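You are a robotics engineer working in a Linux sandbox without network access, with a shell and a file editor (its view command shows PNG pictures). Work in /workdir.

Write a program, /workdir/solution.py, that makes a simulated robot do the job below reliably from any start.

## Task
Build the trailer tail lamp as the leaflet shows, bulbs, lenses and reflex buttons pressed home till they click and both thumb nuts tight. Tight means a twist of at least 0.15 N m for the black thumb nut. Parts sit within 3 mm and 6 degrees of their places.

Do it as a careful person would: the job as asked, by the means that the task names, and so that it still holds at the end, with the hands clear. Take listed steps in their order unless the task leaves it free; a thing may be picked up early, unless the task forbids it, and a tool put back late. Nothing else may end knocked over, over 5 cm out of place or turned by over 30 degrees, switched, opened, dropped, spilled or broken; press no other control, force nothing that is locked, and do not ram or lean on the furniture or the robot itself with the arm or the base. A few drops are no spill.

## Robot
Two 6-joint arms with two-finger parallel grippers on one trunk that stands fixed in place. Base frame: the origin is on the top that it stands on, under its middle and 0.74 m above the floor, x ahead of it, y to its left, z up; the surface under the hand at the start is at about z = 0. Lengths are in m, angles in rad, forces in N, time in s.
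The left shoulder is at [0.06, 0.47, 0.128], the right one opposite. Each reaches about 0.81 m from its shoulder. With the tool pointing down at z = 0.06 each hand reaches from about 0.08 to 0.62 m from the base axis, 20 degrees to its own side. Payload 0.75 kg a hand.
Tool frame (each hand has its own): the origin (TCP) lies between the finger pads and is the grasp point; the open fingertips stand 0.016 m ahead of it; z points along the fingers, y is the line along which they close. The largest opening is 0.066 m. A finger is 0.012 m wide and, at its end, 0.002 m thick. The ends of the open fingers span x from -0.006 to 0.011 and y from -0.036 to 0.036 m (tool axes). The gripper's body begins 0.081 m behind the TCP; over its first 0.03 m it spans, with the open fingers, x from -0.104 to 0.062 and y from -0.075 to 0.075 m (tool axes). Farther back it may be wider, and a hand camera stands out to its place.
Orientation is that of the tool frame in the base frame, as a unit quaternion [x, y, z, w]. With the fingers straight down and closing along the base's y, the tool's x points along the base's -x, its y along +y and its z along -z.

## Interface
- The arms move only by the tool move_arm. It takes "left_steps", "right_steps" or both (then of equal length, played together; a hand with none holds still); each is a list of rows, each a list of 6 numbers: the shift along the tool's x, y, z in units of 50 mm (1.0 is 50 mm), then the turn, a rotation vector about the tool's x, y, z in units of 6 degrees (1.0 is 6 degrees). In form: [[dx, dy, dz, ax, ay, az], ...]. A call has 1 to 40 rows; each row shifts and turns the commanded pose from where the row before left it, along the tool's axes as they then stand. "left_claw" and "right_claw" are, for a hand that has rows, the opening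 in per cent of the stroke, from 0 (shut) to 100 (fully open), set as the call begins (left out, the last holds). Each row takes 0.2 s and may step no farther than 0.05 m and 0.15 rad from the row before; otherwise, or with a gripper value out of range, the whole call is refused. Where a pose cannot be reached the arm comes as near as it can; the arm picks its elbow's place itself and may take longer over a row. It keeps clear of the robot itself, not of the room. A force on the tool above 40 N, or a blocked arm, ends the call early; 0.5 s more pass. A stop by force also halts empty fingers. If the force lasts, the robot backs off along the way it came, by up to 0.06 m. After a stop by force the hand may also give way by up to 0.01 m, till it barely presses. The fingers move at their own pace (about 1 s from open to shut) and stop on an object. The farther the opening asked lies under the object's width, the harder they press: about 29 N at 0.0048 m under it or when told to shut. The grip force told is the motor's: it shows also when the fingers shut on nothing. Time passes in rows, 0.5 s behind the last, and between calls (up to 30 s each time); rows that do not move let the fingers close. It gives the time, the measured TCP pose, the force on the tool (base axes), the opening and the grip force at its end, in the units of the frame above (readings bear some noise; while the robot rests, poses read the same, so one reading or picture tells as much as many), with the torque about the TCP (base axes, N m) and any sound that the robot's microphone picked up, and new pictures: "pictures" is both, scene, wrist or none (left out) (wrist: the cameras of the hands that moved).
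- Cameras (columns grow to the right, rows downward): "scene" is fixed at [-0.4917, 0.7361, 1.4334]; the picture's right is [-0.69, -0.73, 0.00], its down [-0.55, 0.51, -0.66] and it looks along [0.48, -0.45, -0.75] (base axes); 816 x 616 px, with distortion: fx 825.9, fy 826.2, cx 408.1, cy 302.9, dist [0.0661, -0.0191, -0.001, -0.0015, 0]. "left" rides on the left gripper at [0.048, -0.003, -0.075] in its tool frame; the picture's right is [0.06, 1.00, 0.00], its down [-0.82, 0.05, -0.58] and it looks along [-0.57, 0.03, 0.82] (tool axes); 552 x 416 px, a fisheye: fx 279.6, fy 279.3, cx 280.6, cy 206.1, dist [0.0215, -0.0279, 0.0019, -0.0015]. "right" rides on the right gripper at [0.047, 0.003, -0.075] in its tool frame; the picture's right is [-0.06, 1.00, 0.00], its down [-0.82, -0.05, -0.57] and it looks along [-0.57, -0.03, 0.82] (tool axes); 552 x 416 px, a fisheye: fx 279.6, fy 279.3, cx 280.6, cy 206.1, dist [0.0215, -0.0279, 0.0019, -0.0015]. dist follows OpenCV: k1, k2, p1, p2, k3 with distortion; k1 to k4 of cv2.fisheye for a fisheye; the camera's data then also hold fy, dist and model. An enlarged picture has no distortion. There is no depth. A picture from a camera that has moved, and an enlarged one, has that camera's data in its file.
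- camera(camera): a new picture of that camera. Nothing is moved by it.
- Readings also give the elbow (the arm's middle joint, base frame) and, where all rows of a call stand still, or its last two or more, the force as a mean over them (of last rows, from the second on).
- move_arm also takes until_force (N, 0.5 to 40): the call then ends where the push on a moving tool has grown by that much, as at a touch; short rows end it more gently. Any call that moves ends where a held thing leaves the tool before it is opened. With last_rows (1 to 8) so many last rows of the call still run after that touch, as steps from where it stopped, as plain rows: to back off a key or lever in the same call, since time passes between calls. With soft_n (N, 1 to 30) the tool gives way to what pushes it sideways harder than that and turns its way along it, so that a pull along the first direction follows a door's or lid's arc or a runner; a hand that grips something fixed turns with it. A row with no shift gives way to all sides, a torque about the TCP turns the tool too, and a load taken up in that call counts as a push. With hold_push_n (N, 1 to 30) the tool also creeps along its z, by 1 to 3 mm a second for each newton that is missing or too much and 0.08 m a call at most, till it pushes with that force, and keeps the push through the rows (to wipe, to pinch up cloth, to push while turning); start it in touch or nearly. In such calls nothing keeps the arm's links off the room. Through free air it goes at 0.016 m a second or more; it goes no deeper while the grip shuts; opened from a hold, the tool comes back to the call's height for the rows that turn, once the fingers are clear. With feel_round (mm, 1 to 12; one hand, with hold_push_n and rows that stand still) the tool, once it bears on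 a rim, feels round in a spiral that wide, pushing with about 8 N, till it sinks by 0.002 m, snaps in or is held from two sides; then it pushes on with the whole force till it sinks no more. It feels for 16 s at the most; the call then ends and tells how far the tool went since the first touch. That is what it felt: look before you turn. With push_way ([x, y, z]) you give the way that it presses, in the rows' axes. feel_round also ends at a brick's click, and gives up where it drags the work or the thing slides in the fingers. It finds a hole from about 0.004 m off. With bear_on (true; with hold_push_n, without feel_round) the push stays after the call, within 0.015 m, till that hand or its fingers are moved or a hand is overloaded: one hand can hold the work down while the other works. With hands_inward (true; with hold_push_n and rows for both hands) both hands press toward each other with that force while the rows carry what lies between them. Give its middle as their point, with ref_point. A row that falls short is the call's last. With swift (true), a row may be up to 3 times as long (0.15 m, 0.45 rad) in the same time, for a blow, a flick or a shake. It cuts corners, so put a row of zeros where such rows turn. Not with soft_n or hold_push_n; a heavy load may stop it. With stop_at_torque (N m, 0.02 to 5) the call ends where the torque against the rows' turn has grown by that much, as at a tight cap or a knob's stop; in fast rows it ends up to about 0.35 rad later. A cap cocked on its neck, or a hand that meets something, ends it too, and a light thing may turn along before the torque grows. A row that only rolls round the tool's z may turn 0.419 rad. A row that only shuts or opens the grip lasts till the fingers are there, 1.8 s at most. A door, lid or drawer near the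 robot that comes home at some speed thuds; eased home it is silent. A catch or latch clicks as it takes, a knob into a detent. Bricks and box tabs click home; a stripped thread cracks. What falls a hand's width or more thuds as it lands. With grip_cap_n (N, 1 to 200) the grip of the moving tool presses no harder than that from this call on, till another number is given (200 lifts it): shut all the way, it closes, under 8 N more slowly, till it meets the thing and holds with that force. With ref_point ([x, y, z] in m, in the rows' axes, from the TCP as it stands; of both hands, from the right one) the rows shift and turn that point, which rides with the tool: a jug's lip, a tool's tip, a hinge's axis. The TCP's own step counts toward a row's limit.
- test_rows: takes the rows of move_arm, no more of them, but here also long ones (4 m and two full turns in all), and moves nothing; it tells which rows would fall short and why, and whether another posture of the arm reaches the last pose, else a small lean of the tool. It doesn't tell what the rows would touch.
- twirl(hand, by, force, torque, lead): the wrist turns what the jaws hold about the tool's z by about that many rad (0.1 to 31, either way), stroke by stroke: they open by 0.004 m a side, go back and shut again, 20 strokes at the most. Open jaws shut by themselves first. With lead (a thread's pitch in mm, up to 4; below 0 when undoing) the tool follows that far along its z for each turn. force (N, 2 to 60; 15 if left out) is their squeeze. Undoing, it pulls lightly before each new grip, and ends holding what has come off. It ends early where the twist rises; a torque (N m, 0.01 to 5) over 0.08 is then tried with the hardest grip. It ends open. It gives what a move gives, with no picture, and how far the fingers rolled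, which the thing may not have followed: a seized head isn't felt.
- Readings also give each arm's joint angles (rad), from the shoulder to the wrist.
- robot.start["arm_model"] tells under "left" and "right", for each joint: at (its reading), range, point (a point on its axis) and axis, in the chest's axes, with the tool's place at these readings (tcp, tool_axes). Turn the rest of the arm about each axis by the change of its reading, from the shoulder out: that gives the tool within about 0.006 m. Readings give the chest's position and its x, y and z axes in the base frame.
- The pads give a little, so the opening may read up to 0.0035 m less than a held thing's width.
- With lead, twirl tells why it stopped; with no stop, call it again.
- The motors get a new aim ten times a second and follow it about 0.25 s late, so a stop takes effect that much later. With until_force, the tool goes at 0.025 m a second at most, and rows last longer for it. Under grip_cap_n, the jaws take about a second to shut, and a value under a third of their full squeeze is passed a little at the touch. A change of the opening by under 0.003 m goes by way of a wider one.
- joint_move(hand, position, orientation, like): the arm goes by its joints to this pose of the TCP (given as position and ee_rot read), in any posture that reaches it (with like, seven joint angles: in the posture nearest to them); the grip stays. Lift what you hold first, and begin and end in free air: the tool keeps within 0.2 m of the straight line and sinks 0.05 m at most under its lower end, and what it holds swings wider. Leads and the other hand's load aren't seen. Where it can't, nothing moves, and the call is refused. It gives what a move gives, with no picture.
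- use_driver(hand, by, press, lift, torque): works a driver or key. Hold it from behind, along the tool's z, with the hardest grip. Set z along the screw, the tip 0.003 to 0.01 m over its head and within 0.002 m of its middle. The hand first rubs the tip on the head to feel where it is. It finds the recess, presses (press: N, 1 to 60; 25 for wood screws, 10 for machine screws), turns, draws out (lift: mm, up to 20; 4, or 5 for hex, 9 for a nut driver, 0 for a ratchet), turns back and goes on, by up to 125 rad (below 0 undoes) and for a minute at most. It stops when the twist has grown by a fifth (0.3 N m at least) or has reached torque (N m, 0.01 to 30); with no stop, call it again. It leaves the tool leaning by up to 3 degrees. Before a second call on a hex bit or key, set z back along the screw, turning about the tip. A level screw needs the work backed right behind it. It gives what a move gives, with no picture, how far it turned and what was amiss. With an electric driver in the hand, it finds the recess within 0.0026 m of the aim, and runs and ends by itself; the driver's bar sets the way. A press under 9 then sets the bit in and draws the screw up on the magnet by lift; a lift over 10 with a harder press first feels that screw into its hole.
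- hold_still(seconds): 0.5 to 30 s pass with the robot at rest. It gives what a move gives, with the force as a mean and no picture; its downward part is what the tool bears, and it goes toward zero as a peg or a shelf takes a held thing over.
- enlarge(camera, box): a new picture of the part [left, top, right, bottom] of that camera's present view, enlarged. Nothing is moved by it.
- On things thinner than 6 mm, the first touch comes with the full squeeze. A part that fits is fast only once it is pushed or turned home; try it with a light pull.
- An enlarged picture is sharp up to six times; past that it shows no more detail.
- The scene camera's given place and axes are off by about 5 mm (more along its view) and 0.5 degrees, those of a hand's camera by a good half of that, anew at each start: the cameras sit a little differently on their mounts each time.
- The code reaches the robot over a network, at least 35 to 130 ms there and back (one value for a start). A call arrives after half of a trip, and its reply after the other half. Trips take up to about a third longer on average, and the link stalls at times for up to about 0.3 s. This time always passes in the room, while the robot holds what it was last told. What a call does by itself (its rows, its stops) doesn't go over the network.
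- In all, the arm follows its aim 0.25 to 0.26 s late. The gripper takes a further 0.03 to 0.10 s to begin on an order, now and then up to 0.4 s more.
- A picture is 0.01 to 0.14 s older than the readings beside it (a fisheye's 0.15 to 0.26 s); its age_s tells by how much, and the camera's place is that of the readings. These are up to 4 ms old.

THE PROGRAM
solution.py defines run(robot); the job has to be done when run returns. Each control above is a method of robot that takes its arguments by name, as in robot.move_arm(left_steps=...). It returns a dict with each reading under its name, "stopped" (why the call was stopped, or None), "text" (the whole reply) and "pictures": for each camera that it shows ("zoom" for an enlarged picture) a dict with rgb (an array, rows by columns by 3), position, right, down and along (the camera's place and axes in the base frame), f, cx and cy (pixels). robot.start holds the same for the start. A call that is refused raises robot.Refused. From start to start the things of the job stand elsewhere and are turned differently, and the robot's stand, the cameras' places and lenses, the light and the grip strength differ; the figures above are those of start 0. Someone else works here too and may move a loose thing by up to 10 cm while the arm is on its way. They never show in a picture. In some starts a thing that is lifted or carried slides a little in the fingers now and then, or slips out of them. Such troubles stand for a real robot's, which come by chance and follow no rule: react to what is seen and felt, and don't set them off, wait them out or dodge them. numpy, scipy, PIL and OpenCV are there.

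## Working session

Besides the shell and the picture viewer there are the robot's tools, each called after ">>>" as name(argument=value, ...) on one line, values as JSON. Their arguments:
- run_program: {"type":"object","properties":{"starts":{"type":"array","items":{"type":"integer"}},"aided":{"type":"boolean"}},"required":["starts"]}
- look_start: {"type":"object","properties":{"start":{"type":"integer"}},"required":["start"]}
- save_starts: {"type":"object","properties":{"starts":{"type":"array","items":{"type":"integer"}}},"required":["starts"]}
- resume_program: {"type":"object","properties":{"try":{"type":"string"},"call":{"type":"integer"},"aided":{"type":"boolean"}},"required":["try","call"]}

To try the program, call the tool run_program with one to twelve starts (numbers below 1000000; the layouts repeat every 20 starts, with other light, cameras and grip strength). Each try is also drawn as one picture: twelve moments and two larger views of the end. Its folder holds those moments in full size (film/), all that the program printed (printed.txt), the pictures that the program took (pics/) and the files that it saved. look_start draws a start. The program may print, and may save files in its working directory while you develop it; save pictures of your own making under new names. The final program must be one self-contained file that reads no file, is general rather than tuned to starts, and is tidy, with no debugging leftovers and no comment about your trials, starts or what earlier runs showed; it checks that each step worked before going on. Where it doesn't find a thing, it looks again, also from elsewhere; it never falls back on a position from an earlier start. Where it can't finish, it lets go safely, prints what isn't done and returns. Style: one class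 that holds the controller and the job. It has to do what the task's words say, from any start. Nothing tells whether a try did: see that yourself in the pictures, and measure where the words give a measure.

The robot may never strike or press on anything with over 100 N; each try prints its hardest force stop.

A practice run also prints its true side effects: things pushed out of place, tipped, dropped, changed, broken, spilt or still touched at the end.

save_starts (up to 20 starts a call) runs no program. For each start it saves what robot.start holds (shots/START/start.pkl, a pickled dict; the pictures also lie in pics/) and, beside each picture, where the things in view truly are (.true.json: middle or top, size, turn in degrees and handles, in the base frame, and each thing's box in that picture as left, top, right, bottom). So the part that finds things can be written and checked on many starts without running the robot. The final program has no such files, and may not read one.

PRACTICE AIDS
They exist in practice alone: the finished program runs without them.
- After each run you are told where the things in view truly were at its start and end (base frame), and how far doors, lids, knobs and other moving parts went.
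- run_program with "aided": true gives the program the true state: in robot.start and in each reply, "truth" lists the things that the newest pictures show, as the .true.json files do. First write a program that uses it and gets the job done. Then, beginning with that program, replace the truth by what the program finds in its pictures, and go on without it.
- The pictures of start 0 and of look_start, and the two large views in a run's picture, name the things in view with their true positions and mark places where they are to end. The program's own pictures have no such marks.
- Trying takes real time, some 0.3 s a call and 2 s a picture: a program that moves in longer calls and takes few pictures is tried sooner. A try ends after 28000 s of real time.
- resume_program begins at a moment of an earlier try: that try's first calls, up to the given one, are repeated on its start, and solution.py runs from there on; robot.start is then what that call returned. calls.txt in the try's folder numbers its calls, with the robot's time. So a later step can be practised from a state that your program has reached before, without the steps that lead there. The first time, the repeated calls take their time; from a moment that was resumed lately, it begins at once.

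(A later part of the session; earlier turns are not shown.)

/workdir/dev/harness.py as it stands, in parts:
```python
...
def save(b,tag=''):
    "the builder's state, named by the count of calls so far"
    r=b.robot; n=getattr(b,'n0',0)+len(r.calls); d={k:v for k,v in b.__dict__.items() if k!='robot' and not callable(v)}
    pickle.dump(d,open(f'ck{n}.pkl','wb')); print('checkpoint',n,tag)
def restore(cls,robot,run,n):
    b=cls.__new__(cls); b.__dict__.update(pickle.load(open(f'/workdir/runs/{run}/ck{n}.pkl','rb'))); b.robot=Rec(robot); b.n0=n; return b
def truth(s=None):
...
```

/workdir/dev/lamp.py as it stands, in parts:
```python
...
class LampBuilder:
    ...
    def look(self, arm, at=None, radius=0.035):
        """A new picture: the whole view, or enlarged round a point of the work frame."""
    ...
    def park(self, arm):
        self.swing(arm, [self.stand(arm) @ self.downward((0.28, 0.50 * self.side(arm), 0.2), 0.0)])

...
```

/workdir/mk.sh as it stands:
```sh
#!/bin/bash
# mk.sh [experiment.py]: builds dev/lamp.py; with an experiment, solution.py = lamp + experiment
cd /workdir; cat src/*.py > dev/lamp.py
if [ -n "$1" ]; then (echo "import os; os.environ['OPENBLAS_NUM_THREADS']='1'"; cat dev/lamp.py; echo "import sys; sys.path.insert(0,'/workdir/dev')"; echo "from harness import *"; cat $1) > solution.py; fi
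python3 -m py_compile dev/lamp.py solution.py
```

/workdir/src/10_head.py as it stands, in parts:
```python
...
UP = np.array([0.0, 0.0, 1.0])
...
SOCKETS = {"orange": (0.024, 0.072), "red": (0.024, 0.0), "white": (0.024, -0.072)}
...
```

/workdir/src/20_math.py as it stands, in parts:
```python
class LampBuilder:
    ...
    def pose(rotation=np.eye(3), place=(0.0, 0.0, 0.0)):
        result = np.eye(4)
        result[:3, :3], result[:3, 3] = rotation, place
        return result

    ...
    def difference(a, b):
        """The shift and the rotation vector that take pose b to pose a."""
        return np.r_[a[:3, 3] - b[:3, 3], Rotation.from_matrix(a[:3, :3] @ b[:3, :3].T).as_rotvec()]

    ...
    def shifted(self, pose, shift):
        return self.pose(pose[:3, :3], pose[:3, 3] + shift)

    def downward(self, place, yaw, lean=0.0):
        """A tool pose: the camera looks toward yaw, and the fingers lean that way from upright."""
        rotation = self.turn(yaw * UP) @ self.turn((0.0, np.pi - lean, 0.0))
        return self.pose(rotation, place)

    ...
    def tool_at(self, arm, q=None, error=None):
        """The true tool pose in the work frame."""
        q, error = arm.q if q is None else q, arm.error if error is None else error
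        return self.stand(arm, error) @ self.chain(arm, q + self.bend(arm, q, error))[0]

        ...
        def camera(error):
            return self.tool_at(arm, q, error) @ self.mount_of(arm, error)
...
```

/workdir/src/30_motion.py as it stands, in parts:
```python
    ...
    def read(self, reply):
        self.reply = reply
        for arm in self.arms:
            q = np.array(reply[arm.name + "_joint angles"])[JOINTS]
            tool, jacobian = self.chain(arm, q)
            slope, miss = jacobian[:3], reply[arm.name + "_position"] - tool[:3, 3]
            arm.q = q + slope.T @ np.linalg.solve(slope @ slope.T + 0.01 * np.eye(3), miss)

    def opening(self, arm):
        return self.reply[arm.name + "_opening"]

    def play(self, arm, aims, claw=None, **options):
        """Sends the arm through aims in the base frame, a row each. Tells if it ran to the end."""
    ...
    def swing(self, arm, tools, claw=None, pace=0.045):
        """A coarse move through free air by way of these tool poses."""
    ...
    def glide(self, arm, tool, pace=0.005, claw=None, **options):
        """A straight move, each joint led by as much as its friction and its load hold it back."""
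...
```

```bash
cd /workdir && cat src/30_motion.py src/40_eyes.py
```

```text
    # ------------------------------------------------------------------ motion

    def read(self, reply):
        self.reply = reply
        for arm in self.arms:
            q = np.array(reply[arm.name + "_joint angles"])[JOINTS]
            tool, jacobian = self.chain(arm, q)
            slope, miss = jacobian[:3], reply[arm.name + "_position"] - tool[:3, 3]
            arm.q = q + slope.T @ np.linalg.solve(slope @ slope.T + 0.01 * np.eye(3), miss)

    def opening(self, arm):
        return self.reply[arm.name + "_opening"]

    def play(self, arm, aims, claw=None, **options):
        """Sends the arm through aims in the base frame, a row each. Tells if it ran to the end."""
        rows = []
        for aim in aims:
            step = np.linalg.inv(arm.aim) @ aim
            shift, spin = step[:3, 3].round(4), Rotation.from_matrix(step[:3, :3]).as_rotvec().round(4)
            rows.append([float(value) for value in np.r_[shift / 0.05, np.degrees(spin) / 6.0]])
            arm.aim = arm.aim @ self.pose(self.turn(spin), shift)  # the robot counts in 0.1 mm
        if claw is not None:
            arm.claw = options[arm.name + "_claw"] = float(np.clip(claw, 0.0, 100.0))
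        for first in range(0, len(rows), 40):
            options[arm.name + "_steps"] = rows[first:first + 40]
            self.read(self.robot.move_arm(pictures="none", **options))
            whole = not self.reply["stopped"] and "out of reach" not in self.reply["text"]
            if not whole or "hold_push_n" in options:
                arm.aim = self.chain(arm, arm.q)[0]
                return whole
        return True

    def line(self, start, end, pace):
        """Poses along a straight way, at most pace apart."""
        step = self.difference(end, start)
        count = int(max(np.linalg.norm(step[:3]) / pace, np.linalg.norm(step[3:]) / 0.13)) + 1
        return [self.nudged(start, step * (i + 1) / count) for i in range(count)]

    def arc(self, arm, start, end, pace):
        """Poses along a way round the arm's shoulder, on which the wrist does not wind up."""
        def polar(tool):
            way = tool[:3, 3] - arm.points[1]
            heading, roll = self.bearing(arm, tool)
            lean = self.turn(-heading * UP) @ tool[:3, :3] @ self.downward(UP, roll)[:3, :3].T
            return np.r_[np.hypot(*way[:2]), np.arctan2(way[1], way[0]), way[2], heading, roll,
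                         Rotation.from_matrix(lean).as_rotvec()]

        def tool_from(p):
            place = arm.points[1] + (p[0] * np.cos(p[1]), p[0] * np.sin(p[1]), p[2])
            return self.pose(self.turn(p[3] * UP) @ self.turn(p[5:]) @ self.downward(UP, p[4])[:3, :3], place)

        first = polar(start)
        change = polar(end) - first
        length = np.linalg.norm((change[0], change[1] * max(first[0], first[0] + change[0]), change[2]))
        angle = abs(change[3] + change[4]) + np.linalg.norm(change[5:]) + 0.5 * abs(change[3])
        count = int(max(length / pace, angle / 0.135)) + 1
        return [tool_from(first + change * (i + 1) / count) for i in range(count)]

    def told(self, arm, tool):
        """The pose in the base frame that the motors tell when the tool is truly at this pose."""
        q = self.solve(arm, tool)
        return None if q is None else self.chain(arm, q)[0]

    def swing(self, arm, tools, claw=None, pace=0.045):
        """A coarse move through free air by way of these tool poses."""
        aims = [arm.aim]
        for tool in tools:
            end = self.told(arm, tool)
            if end is not None:
                aims += self.arc(arm, aims[-1], end, pace)
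        return self.play(arm, aims[1:] + aims[-1:], claw)

    def sync(self, arm):
        """Makes the pose that the arm aims at a known one, by a move to where it already is."""
        place, rotation = self.reply[arm.name + "_position"], self.reply[arm.name + "_ee_rot"]
        self.read(self.robot.joint_move(hand=arm.name, position=place, orientation=rotation))
        arm.aim = self.pose(Rotation.from_quat(rotation).as_matrix(), place)

    def glide(self, arm, tool, pace=0.005, claw=None, **options):
        """A straight move, each joint led by as much as its friction and its load hold it back."""
        goal = self.solve(arm, tool)
        if goal is None:
            return False
        way = np.clip((goal - arm.q) / (0.0006, 0.003, 0.002, 0.004, 0.002, 0.004), -1.0, 1.0)
        lead = SAG + FRICTION * way
        lead[1] *= -self.chain(arm, goal)[1][2, 1]
        aims = self.line(self.chain(arm, arm.q + lead)[0], self.chain(arm, goal + lead)[0], pace)
        return self.play(arm, self.line(arm.aim, aims[0], 0.04) + aims[1:], claw, **options)

    # ------------------------------------------------------------------ pictures

    def told_camera(self, picture):
        axes = np.array([picture["right"], picture["down"], picture["along"]]).T
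        return self.pose(Rotation.from_matrix(axes).as_matrix(), picture["position"])

    @staticmethod
    def project(view, points, camera=None):
        camera = view.camera if camera is None else camera
        x, y, z = np.moveaxis((np.asarray(points) - camera[:3, 3]) @ camera[:3, :3], -1, 0)
        if view.dist is None:
            scale = 1.0 / np.maximum(z, 1e-4)
        else:
            radius = np.hypot(x, y) + 1e-12
            angle = np.minimum(np.arctan2(radius, z), 1.4)
            scale = angle * np.polyval(np.r_[view.dist[::-1], 1.0], angle ** 2) / radius
        return np.stack([x * scale, y * scale], -1) * view.focus + view.middle

    def rays(self, view, pixels):
        """The directions, in the camera's frame, in which these pixels look."""
        flat = (np.asarray(pixels) - view.middle) / view.focus
        if view.dist is None:
            return self.unit(np.concatenate([flat, np.ones_like(flat[..., :1])], -1))
        angles = np.linspace(0.0, 1.4, 200)
        radii = angles * np.polyval(np.r_[view.dist[::-1], 1.0], angles ** 2)
        angle = np.interp(np.linalg.norm(flat, axis=-1), radii, angles)[..., None]
        return np.concatenate([self.unit(flat) * np.sin(angle), np.cos(angle)], -1)

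    @staticmethod
    def sample(image, pixels):
        shape = pixels.shape[:-1]
        flat = np.clip(pixels, -9.0, 2000.0).astype(np.float32).reshape(shape[0], -1, 2)
        return cv2.remap(image, flat, None, cv2.INTER_LINEAR).reshape(shape + image.shape[2:])

    def view_of(self, arm, picture):
        view = Record(
            arm=arm, rgb=picture["rgb"], focus=np.array([picture["f"], picture.get("fy", picture["f"])]),
            middle=np.array([picture["cx"], picture["cy"]]), opening=self.opening(arm),
            dist=np.array(picture["dist"]) if picture.get("model") == "fisheye" else None)
        q = self.invert(arm, self.told_camera(picture) @ np.linalg.inv(arm.mount), arm.q)
        view.q = arm.q if q is None else q
        view.camera = self.tool_at(arm, view.q) @ self.mount_of(arm)
        self.develop(view)
        return view

    def look(self, arm, at=None, radius=0.035):
        """A new picture: the whole view, or enlarged round a point of the work frame."""
        if at is None:
            view = self.view_of(arm, self.robot.camera(camera=arm.name)["pictures"][arm.name])
            arm.lens = view
            return view
        camera = self.tool_at(arm) @ self.mount_of(arm)
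        size = np.array(arm.lens.rgb.shape[1::-1])
        half = np.clip(arm.lens.focus[0] * radius / np.linalg.norm(at - camera[:3, 3]), 40.0, 170.0)
        middle = np.clip(self.project(arm.lens, at, camera), half, size - half)
        box = [int(value) for value in np.r_[middle - half, middle + half]]
        return self.view_of(arm, self.robot.enlarge(camera=arm.name, box=box)["pictures"]["zoom"])

    def finger_edges(self, opening, side):
        """One finger's outline in the tool frame: inner edge, tip, outer edge."""
        corners = np.array([(-24.1, 6.3, -50.0), (-1.7, 0.0, 16.0), (8.5, 0.0, 16.0),
                            (8.5, 1.6, 16.0), (15.8, 17.5, -20.0)]) / 1000.0
        return (corners + (0.0, opening / 2, 0.0)) * (1, side, 1)

    def develop(self, view):
        """Adds the mask of what the fingers leave free, and the picture with its colours evened."""
        height, width = view.rgb.shape[:2]
        grid = np.stack(np.meshgrid(np.arange(0.5, width, 2), np.arange(0.5, height, 2)), -1)
        mount, rays = self.mount_of(view.arm), self.rays(view, grid)
        inside = rays[..., 2] > (0.56 if view.dist is not None else 0.0)
        rays, free = rays @ mount[:3, :3].T, inside.copy()
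        for side in (1, -1):
            corners = self.finger_edges(view.opening, side) - mount[:3, 3]
            beyond = [side * rays @ self.unit(np.cross(corners[i + 1], corners[i])) < 0.012 for i in (0, 1, 3)]
            free &= ~(beyond[0] & ((beyond[1] & beyond[2]) | (rays[..., 0] < -0.64 * rays[..., 2])))
        free &= rays[..., 2] > 0.25
        view.free, view.inside = (cv2.resize(mask.astype(np.float32), (width, height)) for mask in (free, inside))
        pixels = view.rgb[::2, ::2][free].astype(np.float32) + 1.0
        red, green, blue = pixels.T
        wood = (red > green * 1.04) & (red < green * 1.35) & (blue < green * 0.9) & (blue > green * 0.55)
        mat = (green > red * 1.15) & (green > blue * 1.04) & (green > 40)
        ground, name = (wood, "wood") if wood.sum() > 0.15 * mat.sum() else (mat, "mat")
        gain = 1.0
        if ground.sum() > 0.02 * len(pixels):
            lit = pixels[ground]
            gain = COLOURS[name] / np.median(lit[lit[:, 1] >= np.percentile(lit[:, 1], 40)], axis=0)
        view.image = cv2.GaussianBlur((view.rgb * gain).astype(np.float32), (0, 0), 0.7)

    # ------------------------------------------------------------------ fitting outlines

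    def profiles(self, view, points, tangents, reach):
        """Pixels on lines across an outline, the lines' directions and the steps along them."""
        pixels = self.project(view, points)
        along = self.unit(self.project(view, points + 1e-4 * tangents) - pixels)
        across = along[:, ::-1] * (-1, 1)
        step = max(0.5, reach / 14)
        offsets = np.arange(-int(reach / step) - 4, int(reach / step) + 5) * step
        lines = pixels[:, None] + offsets[:, None] * across[:, None]
        colours = sum(self.sample(view.image, lines + k * along[:, None]) for k in (-1.3, 0.0, 1.3)) / 3
        span = max(1, round(1 / step))
        slopes = np.zeros_like(colours)
        slopes[:, span:-span] = colours[:, 2 * span:] - colours[:, :-2 * span]
        return Record(pixels=pixels, across=across, offsets=offsets, step=step, lines=lines, slopes=slopes)

    @staticmethod
    def peaks(profiles, response, valid):
        """The offsets and strengths of the three strongest edges on each line."""
        tops = np.zeros_like(response)
        tops[:, 1:-1] = response[:, 1:-1] * ((response[:, 1:-1] >= response[:, :-2]) & valid[:, :-2]
                                             & (response[:, 1:-1] > response[:, 2:]) & valid[:, 2:])
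        tops[:, :3] = tops[:, -3:] = 0.0
        rows = np.arange(len(tops))[:, None]
        best = np.clip(np.argsort(-tops, axis=1)[:, :3], 1, tops.shape[1] - 2)
        a, b, c = response[rows, best - 1], response[rows, best], response[rows, best + 1]
        fine = np.clip(0.5 * (a - c) / np.minimum(a - 2 * b + c, -1e-6), -0.5, 0.5)
        return profiles.offsets[best] + profiles.step * fine, tops[rows, best]

    @staticmethod
    def match(offsets, strengths, expected, width):
        """Each line's likely edge near the expected offset, and the belief in it."""
        weights = (np.minimum(strengths / 8.0, 6.0) ** 2 * (strengths > 4.0)
                   * np.exp(-0.5 * ((offsets - expected[:, None]) / width) ** 2))
        total = weights.sum(axis=1)
        return (weights * offsets).sum(axis=1) / (total + 1e-12), total / (total + 0.5)

    def pixel_slopes(self, view, points, profiles, pivot):
        """How far each point moves across its outline as the points shift, and turn about a pivot."""
        shifts = np.stack([((self.project(view, points + 1e-5 * e) - profiles.pixels) * profiles.across).sum(1)
                           for e in np.eye(3)], 1) / 1e-5
        return np.hstack([shifts, np.cross(points - pivot, shifts)])

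    def track(self, view, outline, reaches, doubt, mask):
        """Moves the view's camera till a known outline lies on the picture's edges."""
        first, prior = view.camera, np.linalg.inv(doubt)
        for reach in reaches:
            points, tangents, contrasts = outline(view.camera[:3, 3])
            profiles = self.profiles(view, points, tangents, reach)
            valid = self.sample(mask, profiles.lines) > 0.99
            seen = valid[:, valid.shape[1] // 2]
            response = np.maximum(np.einsum("ndc,nc->nd", profiles.slopes, contrasts), 0.0) ** 2
            response /= np.linalg.norm(profiles.slopes, axis=2) + 1e-6
            offsets, strengths = self.peaks(profiles, response, valid)
            slopes = -self.pixel_slopes(view, points, profiles, view.camera[:3, 3])
            step, moved = np.zeros(6), self.difference(view.camera, first)
            for width in reach * np.array([0.6, 0.4, 0.3, 0.2]):
                edges, beliefs = self.match(offsets, strengths, slopes @ step, width)
                weights = beliefs * seen / (2 * width) ** 2
                information = slopes.T @ (weights[:, None] * slopes)
                step = np.linalg.solve(information + prior, slopes.T @ (weights * edges) - prior @ moved)
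            view.camera = self.nudged(view.camera, step)
        count = (beliefs * seen).sum()
        return Record(share=count / max(seen.sum(), 1), count=count, information=information)

    def add_sighting(self, arm, q, camera, information, floor):
        floor = np.repeat(floor, 3)
        values, vectors = np.linalg.eigh(np.outer(floor, floor) * information / 4)
        root = np.sqrt(np.abs(values) / (1 + np.abs(values)))[:, None] * vectors.T / floor
        arm.sightings.append(Record(q=q, camera=camera, root=root, slope=None))
        self.calibrate(arm)

    def contrast(self, left, right):
        return self.unit(np.subtract(COLOURS[right], COLOURS[left]))

    def housing_outline(self, eye):
        """The edges of housing and board that show from a place, with their colour steps."""
        pieces = []

        def add(points, tangents, inner, outer):
            pieces.append(np.hstack(np.broadcast_arrays(points, tangents, self.contrast(inner, outer))))

        def box(x0, x1, y0, y1, z, inner, outer, spacing, rounding=0.0, sides=range(4)):
            corners = np.array([(x0, y0, z), (x1, y0, z), (x1, y1, z), (x0, y1, z)])
            for side in sides:
                a, b = corners[side], corners[(side + 1) % 4]
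                along = self.unit(b - a)
                out = np.array([along[1], -along[0], 0.0])
                points = np.linspace(a, b, int(np.linalg.norm(b - a) / spacing) + 2)[1:-1]
                if rounding:
                    if (eye - a) @ out > 0:
                        continue
                    points = points - rounding * (out + UP)
                    points += rounding * self.unit(np.cross(along, eye - points))
                add(points, along, inner, outer)

        def ring(middle, radius, inner, outer, far):
            angles = np.arange(24) * np.pi / 12
            out = np.c_[np.cos(angles), np.sin(angles), np.zeros(24)]
            out = out[far * out @ (eye - middle) < -0.002]
            add(middle + radius * out, np.cross(UP, out), inner, outer)

        filled = {thing.slot for thing in self.things}
        for colour, (x, y) in SOCKETS.items():
            box(-0.0297, -0.0181, y - 0.0221, y + 0.0221, APRON[3], colour, "grey", 0.0025)
            if ("bowl", colour) not in filled:
                ring(np.array([x, y, 0.0477]), 0.0103, colour, "black", 1)
                ring(np.array([x, y, 0.0477]), 0.0075, "hole", colour, -1)
        for number, (x, y) in enumerate(SEATS):
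            if ("button", number) not in filled:
                ring(np.array([x, y, 0.024]), 0.0101, "black", "grey", 1)
        box(-0.0642, 0.062, -0.1419, 0.1419, APRON[3], "grey", "wood", 0.007, 0.0051, [3])
        box(-0.0642, -0.019, -0.1419, 0.1419, APRON[3], "grey", "wood", 0.004, 0.0051, [0, 2])
        box(-0.0089, 0.0572, -0.1361, 0.1361, 0.0326, "black", "wood", 0.007, 0.0032, [1])
        box(-0.0089, 0.0572, -0.1361, 0.1361, 0.0326, "black", "grey", 0.007, 0.0032, [3])
        box(BOARD[0], BOARD[1], -BOARD[2], BOARD[2], BOARD[3], "wood", "mat", 0.011, 0.001)
        return np.split(np.vstack(pieces), 3, axis=1)

    def sight_housing(self, view):
        """Measures the view's camera against housing and board, and recalibrates the arm with it."""
        arm, first = view.arm, view.camera
        doubt = self.doubt(arm, view.q)
        widest = 3.0 * view.focus[0] * (np.sqrt(np.diag(doubt)[:3].max()) / first[2, 3]
                                        + np.sqrt(np.diag(doubt)[3:].max()))
        finest = 2.5 if view.dist is not None else 4.0
        reaches = [reach for reach in (30, 30, 20, 12, 8, 5) if finest < reach < 1.5 * widest] + [finest] * 2
        fit = self.track(view, self.housing_outline, reaches, 4 * doubt, view.free)
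        good = fit.share > 0.7 and fit.count > 40
        if good:
            self.add_sighting(arm, view.q, view.camera, fit.information, (0.0003, 0.001))
        view.camera = self.tool_at(arm, view.q) @ self.mount_of(arm)
        return good

    def sight_fingers(self, view):
        """Measures how the camera sits on the hand, from a picture of the fully open fingers."""
        def outline(eye):
            pieces = []
            for side in (1, -1):
                corners = self.finger_edges(0.066, side)
                for i, count in ((0, 30), (1, 14), (3, 30)):
                    points = np.linspace(corners[i], corners[i + 1], count + 2)[1:-1]
                    along = self.unit(corners[i + 1] - corners[i])
                    pieces.append(np.hstack(np.broadcast_arrays(points, along, -side * self.unit(np.ones(3)))))
            return np.split(np.vstack(pieces), 3, axis=1)

        arm, camera = view.arm, view.camera
        view.camera = self.mount_of(arm)
        doubt = np.diag([0.004 ** 2] * 3 + [0.003 ** 2] * 3)
        fit = self.track(view, outline, (50, 40, 30, 20, 12, 8, 5, 3, 3), doubt, view.inside)
        measured, view.camera = view.camera, camera
        if fit.share > 0.85:
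            self.add_sighting(arm, None, measured, fit.information, (0.0001, 0.002))
        return fit.share > 0.85

    def from_above(self, view, image, xs, ys, z):
        """An image of the view, drawn as seen from above on a level; rows go with x, columns with y."""
        pixels = self.project(view, np.stack(np.broadcast_arrays(xs[:, None], ys, z), -1))
        return self.sample(image, pixels), self.sample(view.free, pixels)

    def spot_housing(self, view):
        """The housing's likely pose in the frame that the view's camera is given in."""
        cell, best = 0.005, (0.0, None)
        xs, ys = np.arange(-0.2, 0.9, cell), np.arange(-0.6, 0.6, cell)
        colours, free = self.from_above(view, view.image, xs, ys, 0.02)
        red, green, blue = np.moveaxis(colours + 8.0, -1, 0)
        warm = np.clip(((red - blue) / green - 0.17) / 0.12, -1, 1)
        cold = (warm < 0) * (green < 1.15 * red + 10)
        features = (np.dstack([warm, cold * np.clip((green - 95) / 25, -1, 1)]) * free[..., None]).astype(np.float32)
        grid = np.stack(np.meshgrid(*[np.arange(-36, 37) * cell] * 2, indexing="ij"), -1)
        for yaw in np.radians(np.arange(-180, 180, 6)):
            x, y = np.moveaxis(grid @ self.turn(yaw * UP)[:2, :2], -1, 0)
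            inner = (np.abs(x) < APRON[1]) & (np.abs(y) < APRON[2])
            outer = (np.abs(x) < APRON[1] + 0.03) & (np.abs(y) < APRON[2] + 0.03)
            template = np.dstack([outer - 2.0 * inner, inner * np.sign(BLOCK[0] - x)]).astype(np.float32)
            scores = cv2.matchTemplate(features, template, cv2.TM_CCORR) / np.abs(template).sum()
            _, score, _, (column, row) = cv2.minMaxLoc(scores)
            if score > best[0]:
                best = score, self.pose(self.turn(yaw * UP), (xs[row + 36], ys[column + 36], 0.0))
        return best
```

```bash
cd /workdir && cat src/70_job.py src/90_tail.py dev/harness.py exp/common.py exp/e1.py
```

```text
    # ------------------------------------------------------------------ getting to know the work

    def side(self, arm):
        return np.sign(arm.points[0, 1])

    def other(self, arm):
        return self.arms[arm is self.arms[0]]

    def reachable(self, arm, tool):
        """The pose, drawn toward the arm's shoulder as far as it takes to be in easy reach."""
        inward = self.unit((self.shoulder(arm) - tool[:3, 3]) * (1, 1, 0))
        while self.stretch(arm, tool) > 0.575:
            tool = self.shifted(tool, 0.01 * inward)
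        return tool

    def park(self, arm):
        self.swing(arm, [self.stand(arm) @ self.downward((0.28, 0.50 * self.side(arm), 0.2), 0.0)])

    def find_housing(self, arm):
        """Ties the arm to the work frame by a first good picture of the housing."""
        places = [(0.27, 0.03), (0.35, 0.05), (0.2, 0.1), (0.27, 0.2), (0.42, 0.15)]
        places = [(x, y * self.side(arm), 0.22) for x, y in places]
        if self.other(arm).sightings:
            places.insert(0, self.apply(np.linalg.inv(self.stand(self.other(arm))), (0.0, 0.0, 0.2)))
        self.park(self.other(arm))
        for place in places:
            arm.base = np.eye(4)
            self.calibrate(arm)
            self.swing(arm, [self.reachable(arm, self.downward(place, 0.0))], 100)
            view = self.look(arm)
            score, housing = self.spot_housing(view)
            arm.base = np.linalg.inv(housing)
            view.camera = arm.base @ view.camera
            self.calibrate(arm)
            if score > 0.25 and self.sight_housing(view):
                self.views.append(view)
                return True
        return False

    def tour(self, arm, stops):
        """Takes whole pictures from these (x, y, z, yaw, lean), with y and yaw for the left arm."""
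        side = self.side(arm)
        for x, y, z, yaw, lean in stops:
            tool = self.reachable(arm, self.downward((x, y * side, z), np.radians(yaw) * side, np.radians(lean)))
            if self.solve(arm, tool) is None:
                continue
            self.swing(arm, [tool], 100)
            view = self.look(arm)
            view.sighted = self.sight_housing(view)
            self.views.append(view)
            if not any(sighting.q is None for sighting in arm.sightings) and y > 0.2:
                self.sight_fingers(self.look(arm, self.apply(self.tool_at(arm), (0.0, 0.0, 0.005)), 0.043))

    def get_bearings(self):
        stops = [(0.0, 0.08, 0.15, -45, 0), (0.0, 0.11, 0.14, -100, 0), (0.0, 0.06, 0.12, 20, 0),
                 (-0.14, 0.08, 0.18, 0, 0), (-0.14, 0.30, 0.18, 0, 0), (-0.04, 0.36, 0.18, 0, 0),
                 (-0.04, 0.20, 0.18, 0, 0), (0.09, 0.10, 0.18, 0, 0), (0.08, 0.33, 0.18, 0, 0),
                 (0.19, 0.31, 0.18, 0, 0), (0.0, 0.36, 0.17, -90, 0)]
        for arm in self.arms:
            self.sync(arm)
        for arm in self.arms:
            self.find_housing(arm)
            self.tour(arm, stops)
        self.park(arm)


def run(robot):
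    LampBuilder(robot).run()
import sys,time,pickle,copy,os
import numpy as np, cv2
cv2.setNumThreads(1)
np.set_printoptions(linewidth=200,suppress=True,precision=2)
class Rec:
    "records every call and reply, so that a try can be replayed offline"
    def __init__(s,robot): s.r=robot; s.start=robot.start; s.Refused=robot.Refused; s.calls=[]; s.f=open('calls.pkl','wb'); pickle.dump(robot.start,s.f)
    def __getattr__(s,name):
        def call(**kw):
            try: r=getattr(s.r,name)(**kw)
            except s.Refused as e:
                pickle.dump((name,kw,str(e)),s.f); s.calls.append(name); raise
            k=dict(r); k['pictures']={a:{**p,'rgb':cv2.imencode('.png',p['rgb'])[1]} for a,p in (r.get('pictures') or {}).items()}
            pickle.dump((name,kw,k),s.f); s.f.flush(); s.calls.append(name); return r
        return call
class Done(BaseException): pass
class Replay:
    class Refused(Exception): pass
    def __init__(s,run,stop=None): s.f=open(run+'/calls.pkl','rb'); s.start=pickle.load(s.f); s.calls=[]; s.stop=stop
    def next(s):
        if s.stop is not None and len(s.calls)>=s.stop: raise Done
        try: n,kw,r=pickle.load(s.f)
        except EOFError: raise Done
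        s.calls.append(n)
        if not isinstance(r,str):
            for p in r['pictures'].values(): p['rgb']=cv2.imdecode(p['rgb'],1)
        return n,kw,r
    def __getattr__(s,name):
        def call(**kw):
            n,k,r=s.next()
            if n!=name: print('replay diverged at',len(s.calls),n,name); raise Done
            if isinstance(r,str): raise s.Refused(r)
            return r
        return call
import json
def save(b,tag=''):
    "the builder's state, named by the count of calls so far"
    r=b.robot; n=getattr(b,'n0',0)+len(r.calls); d={k:v for k,v in b.__dict__.items() if k!='robot' and not callable(v)}
    pickle.dump(d,open(f'ck{n}.pkl','wb')); print('checkpoint',n,tag)
def restore(cls,robot,run,n):
    b=cls.__new__(cls); b.__dict__.update(pickle.load(open(f'/workdir/runs/{run}/ck{n}.pkl','rb'))); b.robot=Rec(robot); b.n0=n; return b
def truth(s=None):
    if s is None: s=os.getcwd()
    if isinstance(s,str): s=int(s.rstrip('/').split('start')[-1].split('_')[0])
    s%=20
    d=json.load(open(f'/workdir/shots/{s}/pics/000_scene.true.json'))['things']
    for c in ('left','right'):
        for t in json.load(open(f'/workdir/shots/{s}/pics/000_{c}.true.json'))['things']:
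            if not any(t['centre']==u['centre'] for u in d): d.append(t)
    H=np.array([t['centre'] for t in d if 'housing' in t['name']][0])*[1,1,0]
    for t in d: t['c']=np.array(t['centre'])-H
    return d
def rep(b,arm,tag,T=None):
    r=b.reply; now=b.tool_at(arm); t=r['text']
    snd=[l for l in t.split('\n') if 'sound' in l.lower() or 'click' in l.lower()]
    print(tag,(b.difference(now,T)[:3] if T is not None else now[:3,3])*1000,'F',np.array(r[arm.name+'_wrist_force']),'op',r[arm.name+'_opening'],r[arm.name+'_grasp_force'],r['stopped'],snd)
def pick(b,arm,xy,foot,tip,width,yaw=0.0,lean=0.0):
    T=b.downward((xy[0],xy[1],foot+tip+0.016),yaw,lean)
    b.swing(arm,[b.shifted(T,0.09*UP)],min(100,(width+0.016)/0.00066))
    b.look(arm,np.r_[xy,foot+0.015],0.045)
    b.settle(arm,b.shifted(T,0.04*UP),0.001,3); b.look(arm,np.r_[xy,foot+0.015],0.04); b.settle(arm,T,0.001,3); rep(b,arm,'at',T)
    b.play(arm,[arm.aim]*5,0); rep(b,arm,'shut',T); G=b.tool_at(arm)
    b.step_to(arm,b.solve(arm,b.shifted(T,0.09*UP)),0.02); rep(b,arm,'up')
    return G[2,3]-foot
def run(robot):
    t0=time.time()
    b=LampBuilder(Rec(robot)); b.get_bearings()
    print('base',[b.stand(a)[:3,3]*1000 for a in b.arms],'calls',len(b.robot.calls),'real %.0f cpu %.0f'%(time.time()-t0,time.process_time()))
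    print(''.join(str(int(getattr(v,'sighted',2))) for v in b.views))
    for a in b.arms: print(a.name,len(a.sightings),a.error*1000)
```

```bash
cd /workdir && cat exp/e2.py exp/e3.py exp/e4.py; cat dev/t2.py dev/z.py dev/rev.py dev/t4.py; python3 -c "
import sys; sys.path.insert(0,'dev')
from harness import *
for t in truth(5): print(t['name'], (t['c']*1000).round(1), np.array(t.get('size'))*1000, {k:v for k,v in t.items() if k not in ('name','c','size','centre','box')})
"
```

```text
def run(robot):
    b=restore(LampBuilder,robot,'015_start2',55)
    for gain in (0,0.6):
      rng=np.random.default_rng(0); log=[]
      for arm in b.arms:
        s=b.side(arm)
        for i in range(8):
            while 1:
                p=np.array([rng.uniform(-0.1,0.05),s*rng.uniform(-0.07,0.12),0.11]); T=b.downward(p,rng.uniform(-1.5,0.5)*s)
                if b.solve(arm,b.shifted(T,0.05*UP)) is not None: break
            b.swing(arm,[b.shifted(T,0.05*UP)]); o=[]; bias=np.zeros(3)
            for z in (0.028,0.018,0.011,0.005,-0.005):
                G=b.shifted(T,z*UP); b.glide(arm,b.shifted(G,bias)); e=b.difference(b.tool_at(arm),G)[:3]; o.append(e*1000); bias-=gain*e*(1,1,0.5)
            log.append(o)
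        b.park(arm)
      log=np.array(log); lat=np.hypot(log[...,0],log[...,1])
      print('lat rms',np.sqrt((lat**2).mean(0)),'max',lat.max(0),'z',log[...,2].mean(0),log[...,2].std(0))
def rep(b,arm,tag,T=None):
    r=b.reply; now=b.tool_at(arm); t=r['text']
    snd=[l for l in t.split('\n') if 'sound' in l.lower() or 'click' in l.lower()]
    print(tag,(b.difference(now,T)[:3] if T is not None else now[:3,3])*1000,'F',np.array(r[arm.name+'_wrist_force']),'op',r[arm.name+'_opening'],r[arm.name+'_grasp_force'],r['stopped'],snd)
def pick(b,arm,xy,foot,tip,width,yaw=0.0,lean=0.0):
    T=b.downward((xy[0],xy[1],foot+tip+0.016),yaw,lean)
    b.swing(arm,[b.shifted(T,0.09*UP)],min(100,(width+0.016)/0.00066))
    b.look(arm,np.r_[xy,foot+0.015],0.045)
    b.settle(arm,b.shifted(T,0.04*UP),0.001,3); b.look(arm,np.r_[xy,foot+0.015],0.04); b.settle(arm,T,0.001,3); rep(b,arm,'at',T)
    b.play(arm,[arm.aim]*5,0); rep(b,arm,'shut',T); G=b.tool_at(arm)
    b.step_to(arm,b.solve(arm,b.shifted(T,0.09*UP)),0.02); rep(b,arm,'up')
    return G[2,3]-foot
def put(b,arm,xy,z,h,start,yaw=0.0,deep=0.008):
    T=b.downward((xy[0],xy[1],z+h),yaw)
    b.swing(arm,[b.shifted(T,0.06*UP)])
    b.settle(arm,b.shifted(T,(start+0.004)*UP),0.0006,5); rep(b,arm,'hover',T)
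    b.look(arm,b.tool_at(arm)[:3,3]-0.018*UP,0.04)
    for d in np.arange(start,-deep,-0.003):
        b.step_to(arm,b.solve(arm,b.shifted(T,d*UP)),0.003); rep(b,arm,'  d %.0f'%(d*1000),T)
        if b.reply['stopped']: break
    b.look(arm,b.tool_at(arm)[:3,3]-0.018*UP,0.04)
    print(b.reply['text'])
    now=b.tool_at(arm); b.step_to(arm,arm.q); b.play(arm,[arm.aim]*4,min(100,(b.opening(arm)+0.012)/0.00066)); rep(b,arm,'open',T)
    b.step_to(arm,b.solve(arm,b.shifted(T,0.07*UP)),0.02,claw=None); b.play(arm,[arm.aim]*2,100); b.look(arm,np.r_[xy,z+0.01],0.04)
def run(robot):
    b=restore(LampBuilder,robot,'010_start5',53); L,R=b.arms; H=np.array([0.3,0.015])
    h=pick(b,L,np.array([0.346,0.296])-H,0.009,0.0105,0.036); put(b,L,SOCKETS['red'],0.033,h,0.016)
    h=pick(b,L,np.array([0.277,0.253])-H,0.009,0.021,0.019); put(b,L,SOCKETS['red'],0.035,h,0.015,deep=0.022)
    h=pick(b,L,np.array([0.255,0.371])-H,0.009,0.0085,0.034); put(b,L,SEATS[0],0.0165,h,0.009,deep=0.022)
    b.park(L)
    h=pick(b,R,np.array([0.19,-0.215])-H,0.009,0.018,0.048); put(b,R,SOCKETS['red'],0.033,h,0.042,deep=0.022)
    b.park(R); save(b)
def rep(b,arm,tag,T=None):
    r=b.reply; now=b.tool_at(arm); t=r['text']
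    snd=[l for l in t.split('\n') if 'sound' in l.lower() or 'click' in l.lower()]
    print(tag,(b.difference(now,T)[:3] if T is not None else now[:3,3])*1000,'F',np.array(r[arm.name+'_wrist_force']),'op',r[arm.name+'_opening'],r[arm.name+'_grasp_force'],r['stopped'],snd)
def pick(b,arm,xy,foot,tip,width,yaw=0.0,lean=0.0):
    T=b.downward((xy[0],xy[1],foot+tip+0.016),yaw,lean)
    b.swing(arm,[b.shifted(T,0.09*UP)],min(100,(width+0.016)/0.00066))
    b.look(arm,np.r_[xy,foot+0.015],0.045)
    b.settle(arm,b.shifted(T,0.04*UP),0.001,3); b.look(arm,np.r_[xy,foot+0.015],0.04); b.settle(arm,T,0.001,3); rep(b,arm,'at',T)
    b.play(arm,[arm.aim]*5,0); rep(b,arm,'shut',T); G=b.tool_at(arm)
    b.step_to(arm,b.solve(arm,b.shifted(T,0.09*UP)),0.02); rep(b,arm,'up')
    return G[2,3]-foot
def press(b,arm,xy,top,claw=0,deep=0.04):
    T=b.downward((xy[0]+0.003,xy[1],top+0.016),0)
    b.swing(arm,[b.shifted(T,0.06*UP)],claw)
    b.settle(arm,b.shifted(T,0.008*UP),0.001,3); rep(b,arm,'hover',T)
    for d in np.arange(-0.004,-deep,-0.004):
        b.step_to(arm,b.solve(arm,b.shifted(T,d*UP)),0.003); rep(b,arm,'  d %.0f'%(d*1000),T)
        if b.reply['stopped'] or 'click' in b.reply['text']: print(b.reply['text'],{k:v for k,v in b.reply.items() if 'left' not in k and 'right' not in k and k!='text'}); break
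    b.step_to(arm,b.solve(arm,b.shifted(T,0.06*UP)),0.02)
def put(b,arm,xy,z,h,start,yaw=0.0,deep=0.008):
    T=b.downward((xy[0],xy[1],z+h),yaw)
    b.swing(arm,[b.shifted(T,0.06*UP)])
    b.settle(arm,b.shifted(T,(start+0.005)*UP),0.0006,5); rep(b,arm,'hover',T)
    b.look(arm,b.tool_at(arm)[:3,3]-0.018*UP,0.04)
    b.step_to(arm,b.solve(arm,b.shifted(T,-deep*UP)),0.004); rep(b,arm,'  in',T)
    b.look(arm,b.tool_at(arm)[:3,3]-0.018*UP,0.04)
    now=b.tool_at(arm); b.step_to(arm,arm.q); b.play(arm,[arm.aim]*4,min(100,(b.opening(arm)+0.012)/0.00066)); rep(b,arm,'open',T)
    b.step_to(arm,b.solve(arm,b.shifted(T,0.07*UP)),0.02,claw=None); b.play(arm,[arm.aim]*2,100); b.look(arm,np.r_[xy,z+0.01],0.04)
def run(robot):
    b=restore(LampBuilder,robot,'011_start5',197); L,R=b.arms; H=np.array([0.3,0.015])
    press(b,L,SEATS[0],0.0375); press(b,L,SOCKETS['red'],0.0765)
    h=pick(b,L,np.array([0.189,0.287])-H,0.009,0.021,0.019); put(b,L,SOCKETS['orange'],0.035,h,0.015,deep=0.006)
    press(b,L,SOCKETS['orange'],0.073)
    b.swing(L,[b.downward((0.02,0.072,0.13),0)],100); b.look(L,np.array([0.024,0.072,0.05]),0.04)
    b.park(L); save(b)
import sys; sys.path.insert(0,'/workdir/dev')
from harness import *; from lamp import *; from mont import mont
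import json
def load(run,stop=None,fingers=True):
    "all pictures of a run, calibrated in order, whatever the calls were"
    R=Replay(run,stop); b=LampBuilder(R); b.zooms=[]; b.all=[]
    try:
        while 1:
            n,k,r=R.next()
            if isinstance(r,str): continue
            if 'left_position' in r: b.read(r)
            if n not in('camera','enlarge'): continue
            a=b.arms[k['camera']=='right']
            v=b.view_of(a,list(r['pictures'].values())[0]); v.n=len(R.calls); b.all.append(v)
            if n=='camera':
                a.lens=v
                if not a.sightings:
                    a.base=np.eye(4); b.calibrate(a); v=b.view_of(a,list(r['pictures'].values())[0]); sc,P=b.spot_housing(v); a.base=np.linalg.inv(P); v.camera=a.base@v.camera; b.calibrate(a)
                    if sc<0.25: continue
                v.sighted=b.sight_housing(v)
                if a.sightings: b.views.append(v)
            else:
                b.zooms.append(v)
                if fingers and not any(s.q is None for s in a.sightings): b.sight_fingers(v)
    except Done: pass
    for v in b.views+b.zooms: v.camera=b.tool_at(v.arm,v.q)@b.mount_of(v.arm)
    return b
def draw(b,v):
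    im=np.clip(v.image,0,255).astype(np.uint8).copy()
    cam=b.tool_at(v.arm,v.q)@b.mount_of(v.arm)
    P,_,_=b.housing_outline(cam[:3,3])
    for p in b.project(v,P,cam): cv2.circle(im,(int(p[0]*16),int(p[1]*16)),12,(0,255,255),-1,cv2.LINE_AA,4)
    im[v.free<0.5]//=2
    return im
if __name__=='__main__':
    b=load(sys.argv[1])
    print(''.join(str(int(getattr(v,'sighted',2))) for v in b.views))
    for a in b.arms: print(a.name,len(a.sightings),a.error*1000)
    mont([draw(b,v) for v in b.views],'pics/m.png',5,400,[f'{i} {v.arm.name} {getattr(v,"sighted",2)}' for i,v in enumerate(b.views)])
    for a in b.arms:
        print(b.stand(a)[:3,3]*1000)
        for s in a.sightings:
            c=b.mount_of(a)
            if s.q is not None: c=b.tool_at(a,s.q)@c
            d=b.difference(c,s.camera); print(d*1000,'%.1f'%np.sum((s.root@d)**2), s.q)
import sys; sys.path.insert(0,'/workdir/dev')
from harness import *; from mont import mont
R=Replay(sys.argv[1]); ims=[]; lab=[]; a=int(sys.argv[2]) if len(sys.argv)>2 else 0; z=int(sys.argv[3]) if len(sys.argv)>3 else 9999
try:
  while 1:
    n,k,r=R.next()
    if isinstance(r,str) or not a<=len(R.calls)<=z: continue
    for p in r['pictures'].values(): ims.append(p['rgb']); lab.append(len(R.calls))
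    if 'click' in r['text'] or 'sound' in r['text']: print(len(R.calls),[l for l in r['text'].split('\n') if 'click' in l or 'sound' in l], [k for k in r if 'left' not in k and 'right' not in k])
except Done: pass
mont(ims[:30],'/workdir/pics/m.png',5 if len(ims)<=15 else 6,330 if len(ims)<=15 else 280,lab)
from edge import *
def frame(a):
    a=a/np.linalg.norm(a); x=np.cross([0,1,0] if abs(a[1])<0.9 else [1,0,0],a); x/=np.linalg.norm(x); return np.c_[x,np.cross(a,x),a]
def outline(prof,P,eye,marks=(),n=40):
    "prof: closed polygon (r,z), counter-clockwise"
    e=(eye-P[:3,3])@P[:3,:3]; rho=np.hypot(e[0],e[1])+1e-9; f0=np.arctan2(e[1],e[0])
    d=np.roll(prof,-1,0)-prof; nr=np.c_[d[:,1],-d[:,0]]/np.linalg.norm(d,axis=1)[:,None]
    X=[];Tn=[];K=[]
    f=(np.arange(n)+0.5)*2*np.pi/n; o=np.c_[np.cos(f+f0),np.sin(f+f0),0*f]
    for k,(r,z) in enumerate(prof):
        if r<1e-4: continue
        fa=[(nr[j,0]*(rho*np.cos(f)-r)+nr[j,1]*(e[2]-z))>0 for j in (k-1,k)]
        s=(fa[0]^fa[1])|((fa[0]&fa[1])&(k in marks))
        X.append((o*r+[0,0,z])[s]); Tn.append(np.c_[-o[:,1],o[:,0],0*f][s]); K+=[k]*s.sum()
        if abs(nr[k,0])>1e-3 and np.linalg.norm(d[k])>0.0025 and d[k,1]>0:
            c=(r*nr[k,0]-nr[k,1]*(e[2]-z))/(nr[k,0]*rho)
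            if abs(c)<0.98:
                m=8; t=(np.arange(m)+1)/(m+1)
                for g in (f0+np.arccos(c),f0-np.arccos(c)):
                    rr=r+t*d[k,0]; X.append(np.c_[rr*np.cos(g),rr*np.sin(g),z+t*d[k,1]])
                    Tn.append(np.tile(np.array([d[k,0]*np.cos(g),d[k,0]*np.sin(g),d[k,1]])/np.linalg.norm(d[k]),(m,1))); K+=[k]*m
    return np.vstack(X),np.vstack(Tn),np.array(K),e
def visible(prof,X,e):
    D=e-X; D/=np.linalg.norm(D,axis=1)[:,None]
    Y=X[:,None]+np.linspace(0.001,0.05,50)[None,:,None]*D[:,None]
    m=np.zeros((600,300),np.uint8); cv2.fillPoly(m,[np.round(prof*1e4).astype(np.int32)+[0,50]],1); m=cv2.erode(m,np.ones((5,5)))
    return ~m[np.clip((Y[...,2]*1e4+50).astype(int),0,599),np.clip((np.hypot(Y[...,0],Y[...,1])*1e4).astype(int),0,299)].any(1)
from t2 import *
ims=[]
for r in sys.argv[1:]:
    b=load(r)
    for a in b.arms:
        s=[s for s in a.sightings if s.q is None]
        print(r,b.stand(a)[:3,3]*1000,a.error[16:]*1000,[b.difference(b.mount_of(a),x.camera)*1000 for x in s])
    xs=np.arange(-0.25,0.32,0.0007); ys=np.arange(-0.5,0.5,0.0007); acc=[]
    for v in b.views:
        c,f=b.from_above(v,v.image,xs,ys,0.021)
        d=np.hypot(xs[:,None]-v.camera[0,3],ys-v.camera[1,3]); w=(f>0.99)*np.exp(-d/0.03); acc.append((c*w[...,None],w))
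    im=np.clip(sum(a for a,_ in acc)/(sum(w for _,w in acc)[...,None]+1e-12),0,255).astype(np.uint8)
    for x in np.arange(-0.2,0.31,0.05): cv2.line(im,(0,int((x+0.25)/0.0007)),(10,int((x+0.25)/0.0007)),(255,255,0))
    ims.append(im)
cv2.imwrite('pics/m.png',np.vstack(ims)[:,:,::-1])
silver reflector bowl [ 46. 281.  19.] [36. 36. 20.] {'yaw': -8.0, 'tilt': 0, 'foot_top_z': [0.009, 0.029]}
silver reflector bowl [-149.  257.   19.] [36. 36. 20.] {'yaw': -150.0, 'tilt': 0, 'foot_top_z': [0.009, 0.029]}
silver reflector bowl [130. 181.  19.] [36. 36. 20.] {'yaw': -5.0, 'tilt': 0, 'foot_top_z': [0.009, 0.029]}
lamp bezel [-125.    0.   23.] [266.  60.   4.] {'yaw': -90.0, 'tilt': 0, 'foot_top_z': [0.021, 0.025]}
orange bulb [-23. 238.  28.] [19. 19. 37.] {'yaw': -72.0, 'tilt': 0, 'foot_top_z': [0.009, 0.046]}
amber lens [-110. -230.   31.] [54. 54. 43.] {'yaw': -177.0, 'tilt': 0, 'foot_top_z': [0.009, 0.052]}
red bulb [-155.  197.   28.] [19. 19. 37.] {'yaw': -95.0, 'tilt': 0, 'foot_top_z': [0.009, 0.046]}
red lens [ -36. -245.   31.] [54. 54. 43.] {'yaw': 76.0, 'tilt': 0, 'foot_top_z': [0.009, 0.052]}
white bulb [ 65. 395.  28.] [19. 19. 37.] {'yaw': -23.0, 'tilt': 0, 'foot_top_z': [0.009, 0.046]}
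frosted white lens [ -66. -334.   31.] [54. 54. 43.] {'yaw': -175.0, 'tilt': 0, 'foot_top_z': [0.009, 0.052]}
black thumb nut [-202.  -93.    9.] [25. 25. 16.] {'yaw': 38.0, 'tilt': 12, 'foot_top_z': [-0.002, 0.021]}
red reflex button [-45. 356.  19.] [34. 34. 19.] {'yaw': -26.0, 'tilt': 0, 'foot_top_z': [0.009, 0.028]}
black thumb nut [ 127. -117.   17.] [25. 25. 16.] {'yaw': -179.0, 'tilt': 0, 'foot_top_z': [0.009, 0.025]}
red reflex button [123. 409.  10.] [34. 34. 19.] {'yaw': -79.0, 'tilt': 9, 'foot_top_z': [-0.003, 0.023]}
tail lamp housing [ 0.  0. 32.] [280. 124.  46.] {'yaw': -90.0, 'tilt': 0, 'foot_top_z': [0.009, 0.055]}
tail lamp job board [-25.   0.  11.] [800. 330.  21.] {'yaw': -90.0, 'tilt': 0, 'foot_top_z': [0.0, 0.021]}
```

View /workdir/start0/pics/000_scene.png

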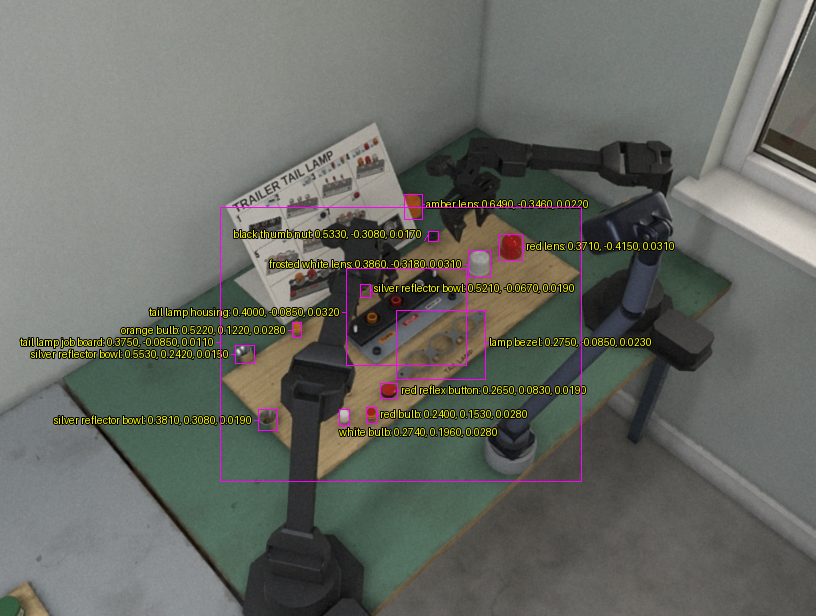

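```bash
cd /workdir && cat > exp/common.py <<'EOF'
def rep(b,arm,tag,T=None):
    r=b.reply; now=b.tool_at(arm)
    print(len(b.robot.calls)+b.n0,tag,(b.difference(now,T)[:3] if T is not None else now[:3,3])*1000,'F',np.array(r[arm.name+'_wrist_force']),'op',r[arm.name+'_opening'],r[arm.name+'_grasp_force'],r['stopped'],r.get('heard'))
def extra(b):
    print('   >>',[l for l in b.reply['text'].split('\n') if not l.startswith(('left_','right_','chest','time_s'))])
def tru(b,arm,name,near,H):
    r=b.robot.camera(camera=arm.name); L=r['truth']; L=L['things'] if isinstance(L,dict) else L
    c=[np.array(t['centre'])-np.r_[H,0] for t in L if name in t['name']]
    return min(c,key=lambda p:np.linalg.norm(p[:2]-near))
def down(b,arm,T,zs):
    for z in zs: b.glide(arm,b.shifted(T,z*UP),0.008)
def pick(b,arm,xy,foot,tip,width,yaw=0.0,lean=0.0,name=None,H=None):
    for k in range(3):
        T=b.downward((xy[0],xy[1],foot+tip+0.016),yaw,lean)
        b.swing(arm,[b.shifted(T,0.09*UP)],min(100,(width+0.016)/0.00066))
        b.look(arm,np.r_[xy,foot+0.015],0.045)
        down(b,arm,T,(0.06,0.04)); b.look(arm,np.r_[xy,foot+0.015],0.04)
        if name is None: break
        p=tru(b,arm,name,xy,H)
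        if np.linalg.norm(p[:2]-xy)<0.003: break
        print('moved',p); xy=p[:2]
    down(b,arm,T,(0.015,0)); rep(b,arm,'at',T)
    b.play(arm,[arm.aim]*5,0); rep(b,arm,'shut',T); G=b.tool_at(arm)
    b.glide(arm,b.shifted(T,0.09*UP),0.02); rep(b,arm,'up')
    return np.linalg.inv(G)@b.pose(place=np.r_[xy,foot])
def over(b,grip,place,yaw,lean=0):
    T=b.downward((0,0,0),yaw,lean); return b.shifted(T,np.array(place)-(T@grip)[:3,3])
def release(b,arm,T,gap=0.012):
    b.play(arm,[arm.aim]*4,min(100,(b.opening(arm)+gap)/0.00066)); rep(b,arm,'open',T)
    b.glide(arm,b.shifted(T,0.07*UP),0.015)
EOF
cat > exp/e7.py <<'EOF'
exec(open('/workdir/exp/common.py').read())
def run(robot):
    b=restore(LampBuilder,robot,'015_start5',55); L,R=b.arms; H=np.array([0.3,0.015])
    for colour,xy in (('red',(0.046,0.281)),('orange',(-0.149,0.257))):
        g=pick(b,L,np.array(xy),0.009,0.0105,0.036,name='bowl',H=H)
        T=over(b,g,(*SOCKETS[colour],0.033),0); b.swing(L,[b.shifted(T,0.06*UP)]); down(b,L,T,(0.04,0.028,0.02)); rep(b,L,'hover',T)
        b.look(L,b.tool_at(L)[:3,3]-0.018*UP,0.04); down(b,L,T,(0.0,-0.003)); rep(b,L,'in',T); release(b,L,T)
    for colour,xy,off in (('red',(-0.155,0.197),0),('orange',(-0.023,0.238),0.002)):
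        g=pick(b,L,np.array(xy),0.009,0.021,0.019,name=colour+' bulb',H=H); g[1,3]=0
        T=over(b,g,(SOCKETS[colour][0]+off,SOCKETS[colour][1],0.035),0); b.swing(L,[b.shifted(T,0.06*UP)]); down(b,L,T,(0.04,0.028,0.02,0.015)); rep(b,L,'hover',T)
        b.look(L,b.tool_at(L)[:3,3]-0.018*UP,0.04)
        b.play(L,[L.aim]*3,hold_push_n=8,feel_round=3); rep(b,L,'feel',T); extra(b)
        b.look(L,b.tool_at(L)[:3,3]-0.018*UP,0.04)
        for d in (-0.004,-0.008,-0.012,-0.016):
            b.glide(L,b.shifted(T,d*UP)); rep(b,L,'push',T)
            if b.reply.get('heard') or b.reply['stopped']: break
        release(b,L,T); b.play(L,[L.aim]*3,100); b.look(L,np.r_[SOCKETS[colour],0.05],0.04)
    b.park(L); save(b)
EOF
./mk.sh exp/e7.py
```

```text
(no output)
```

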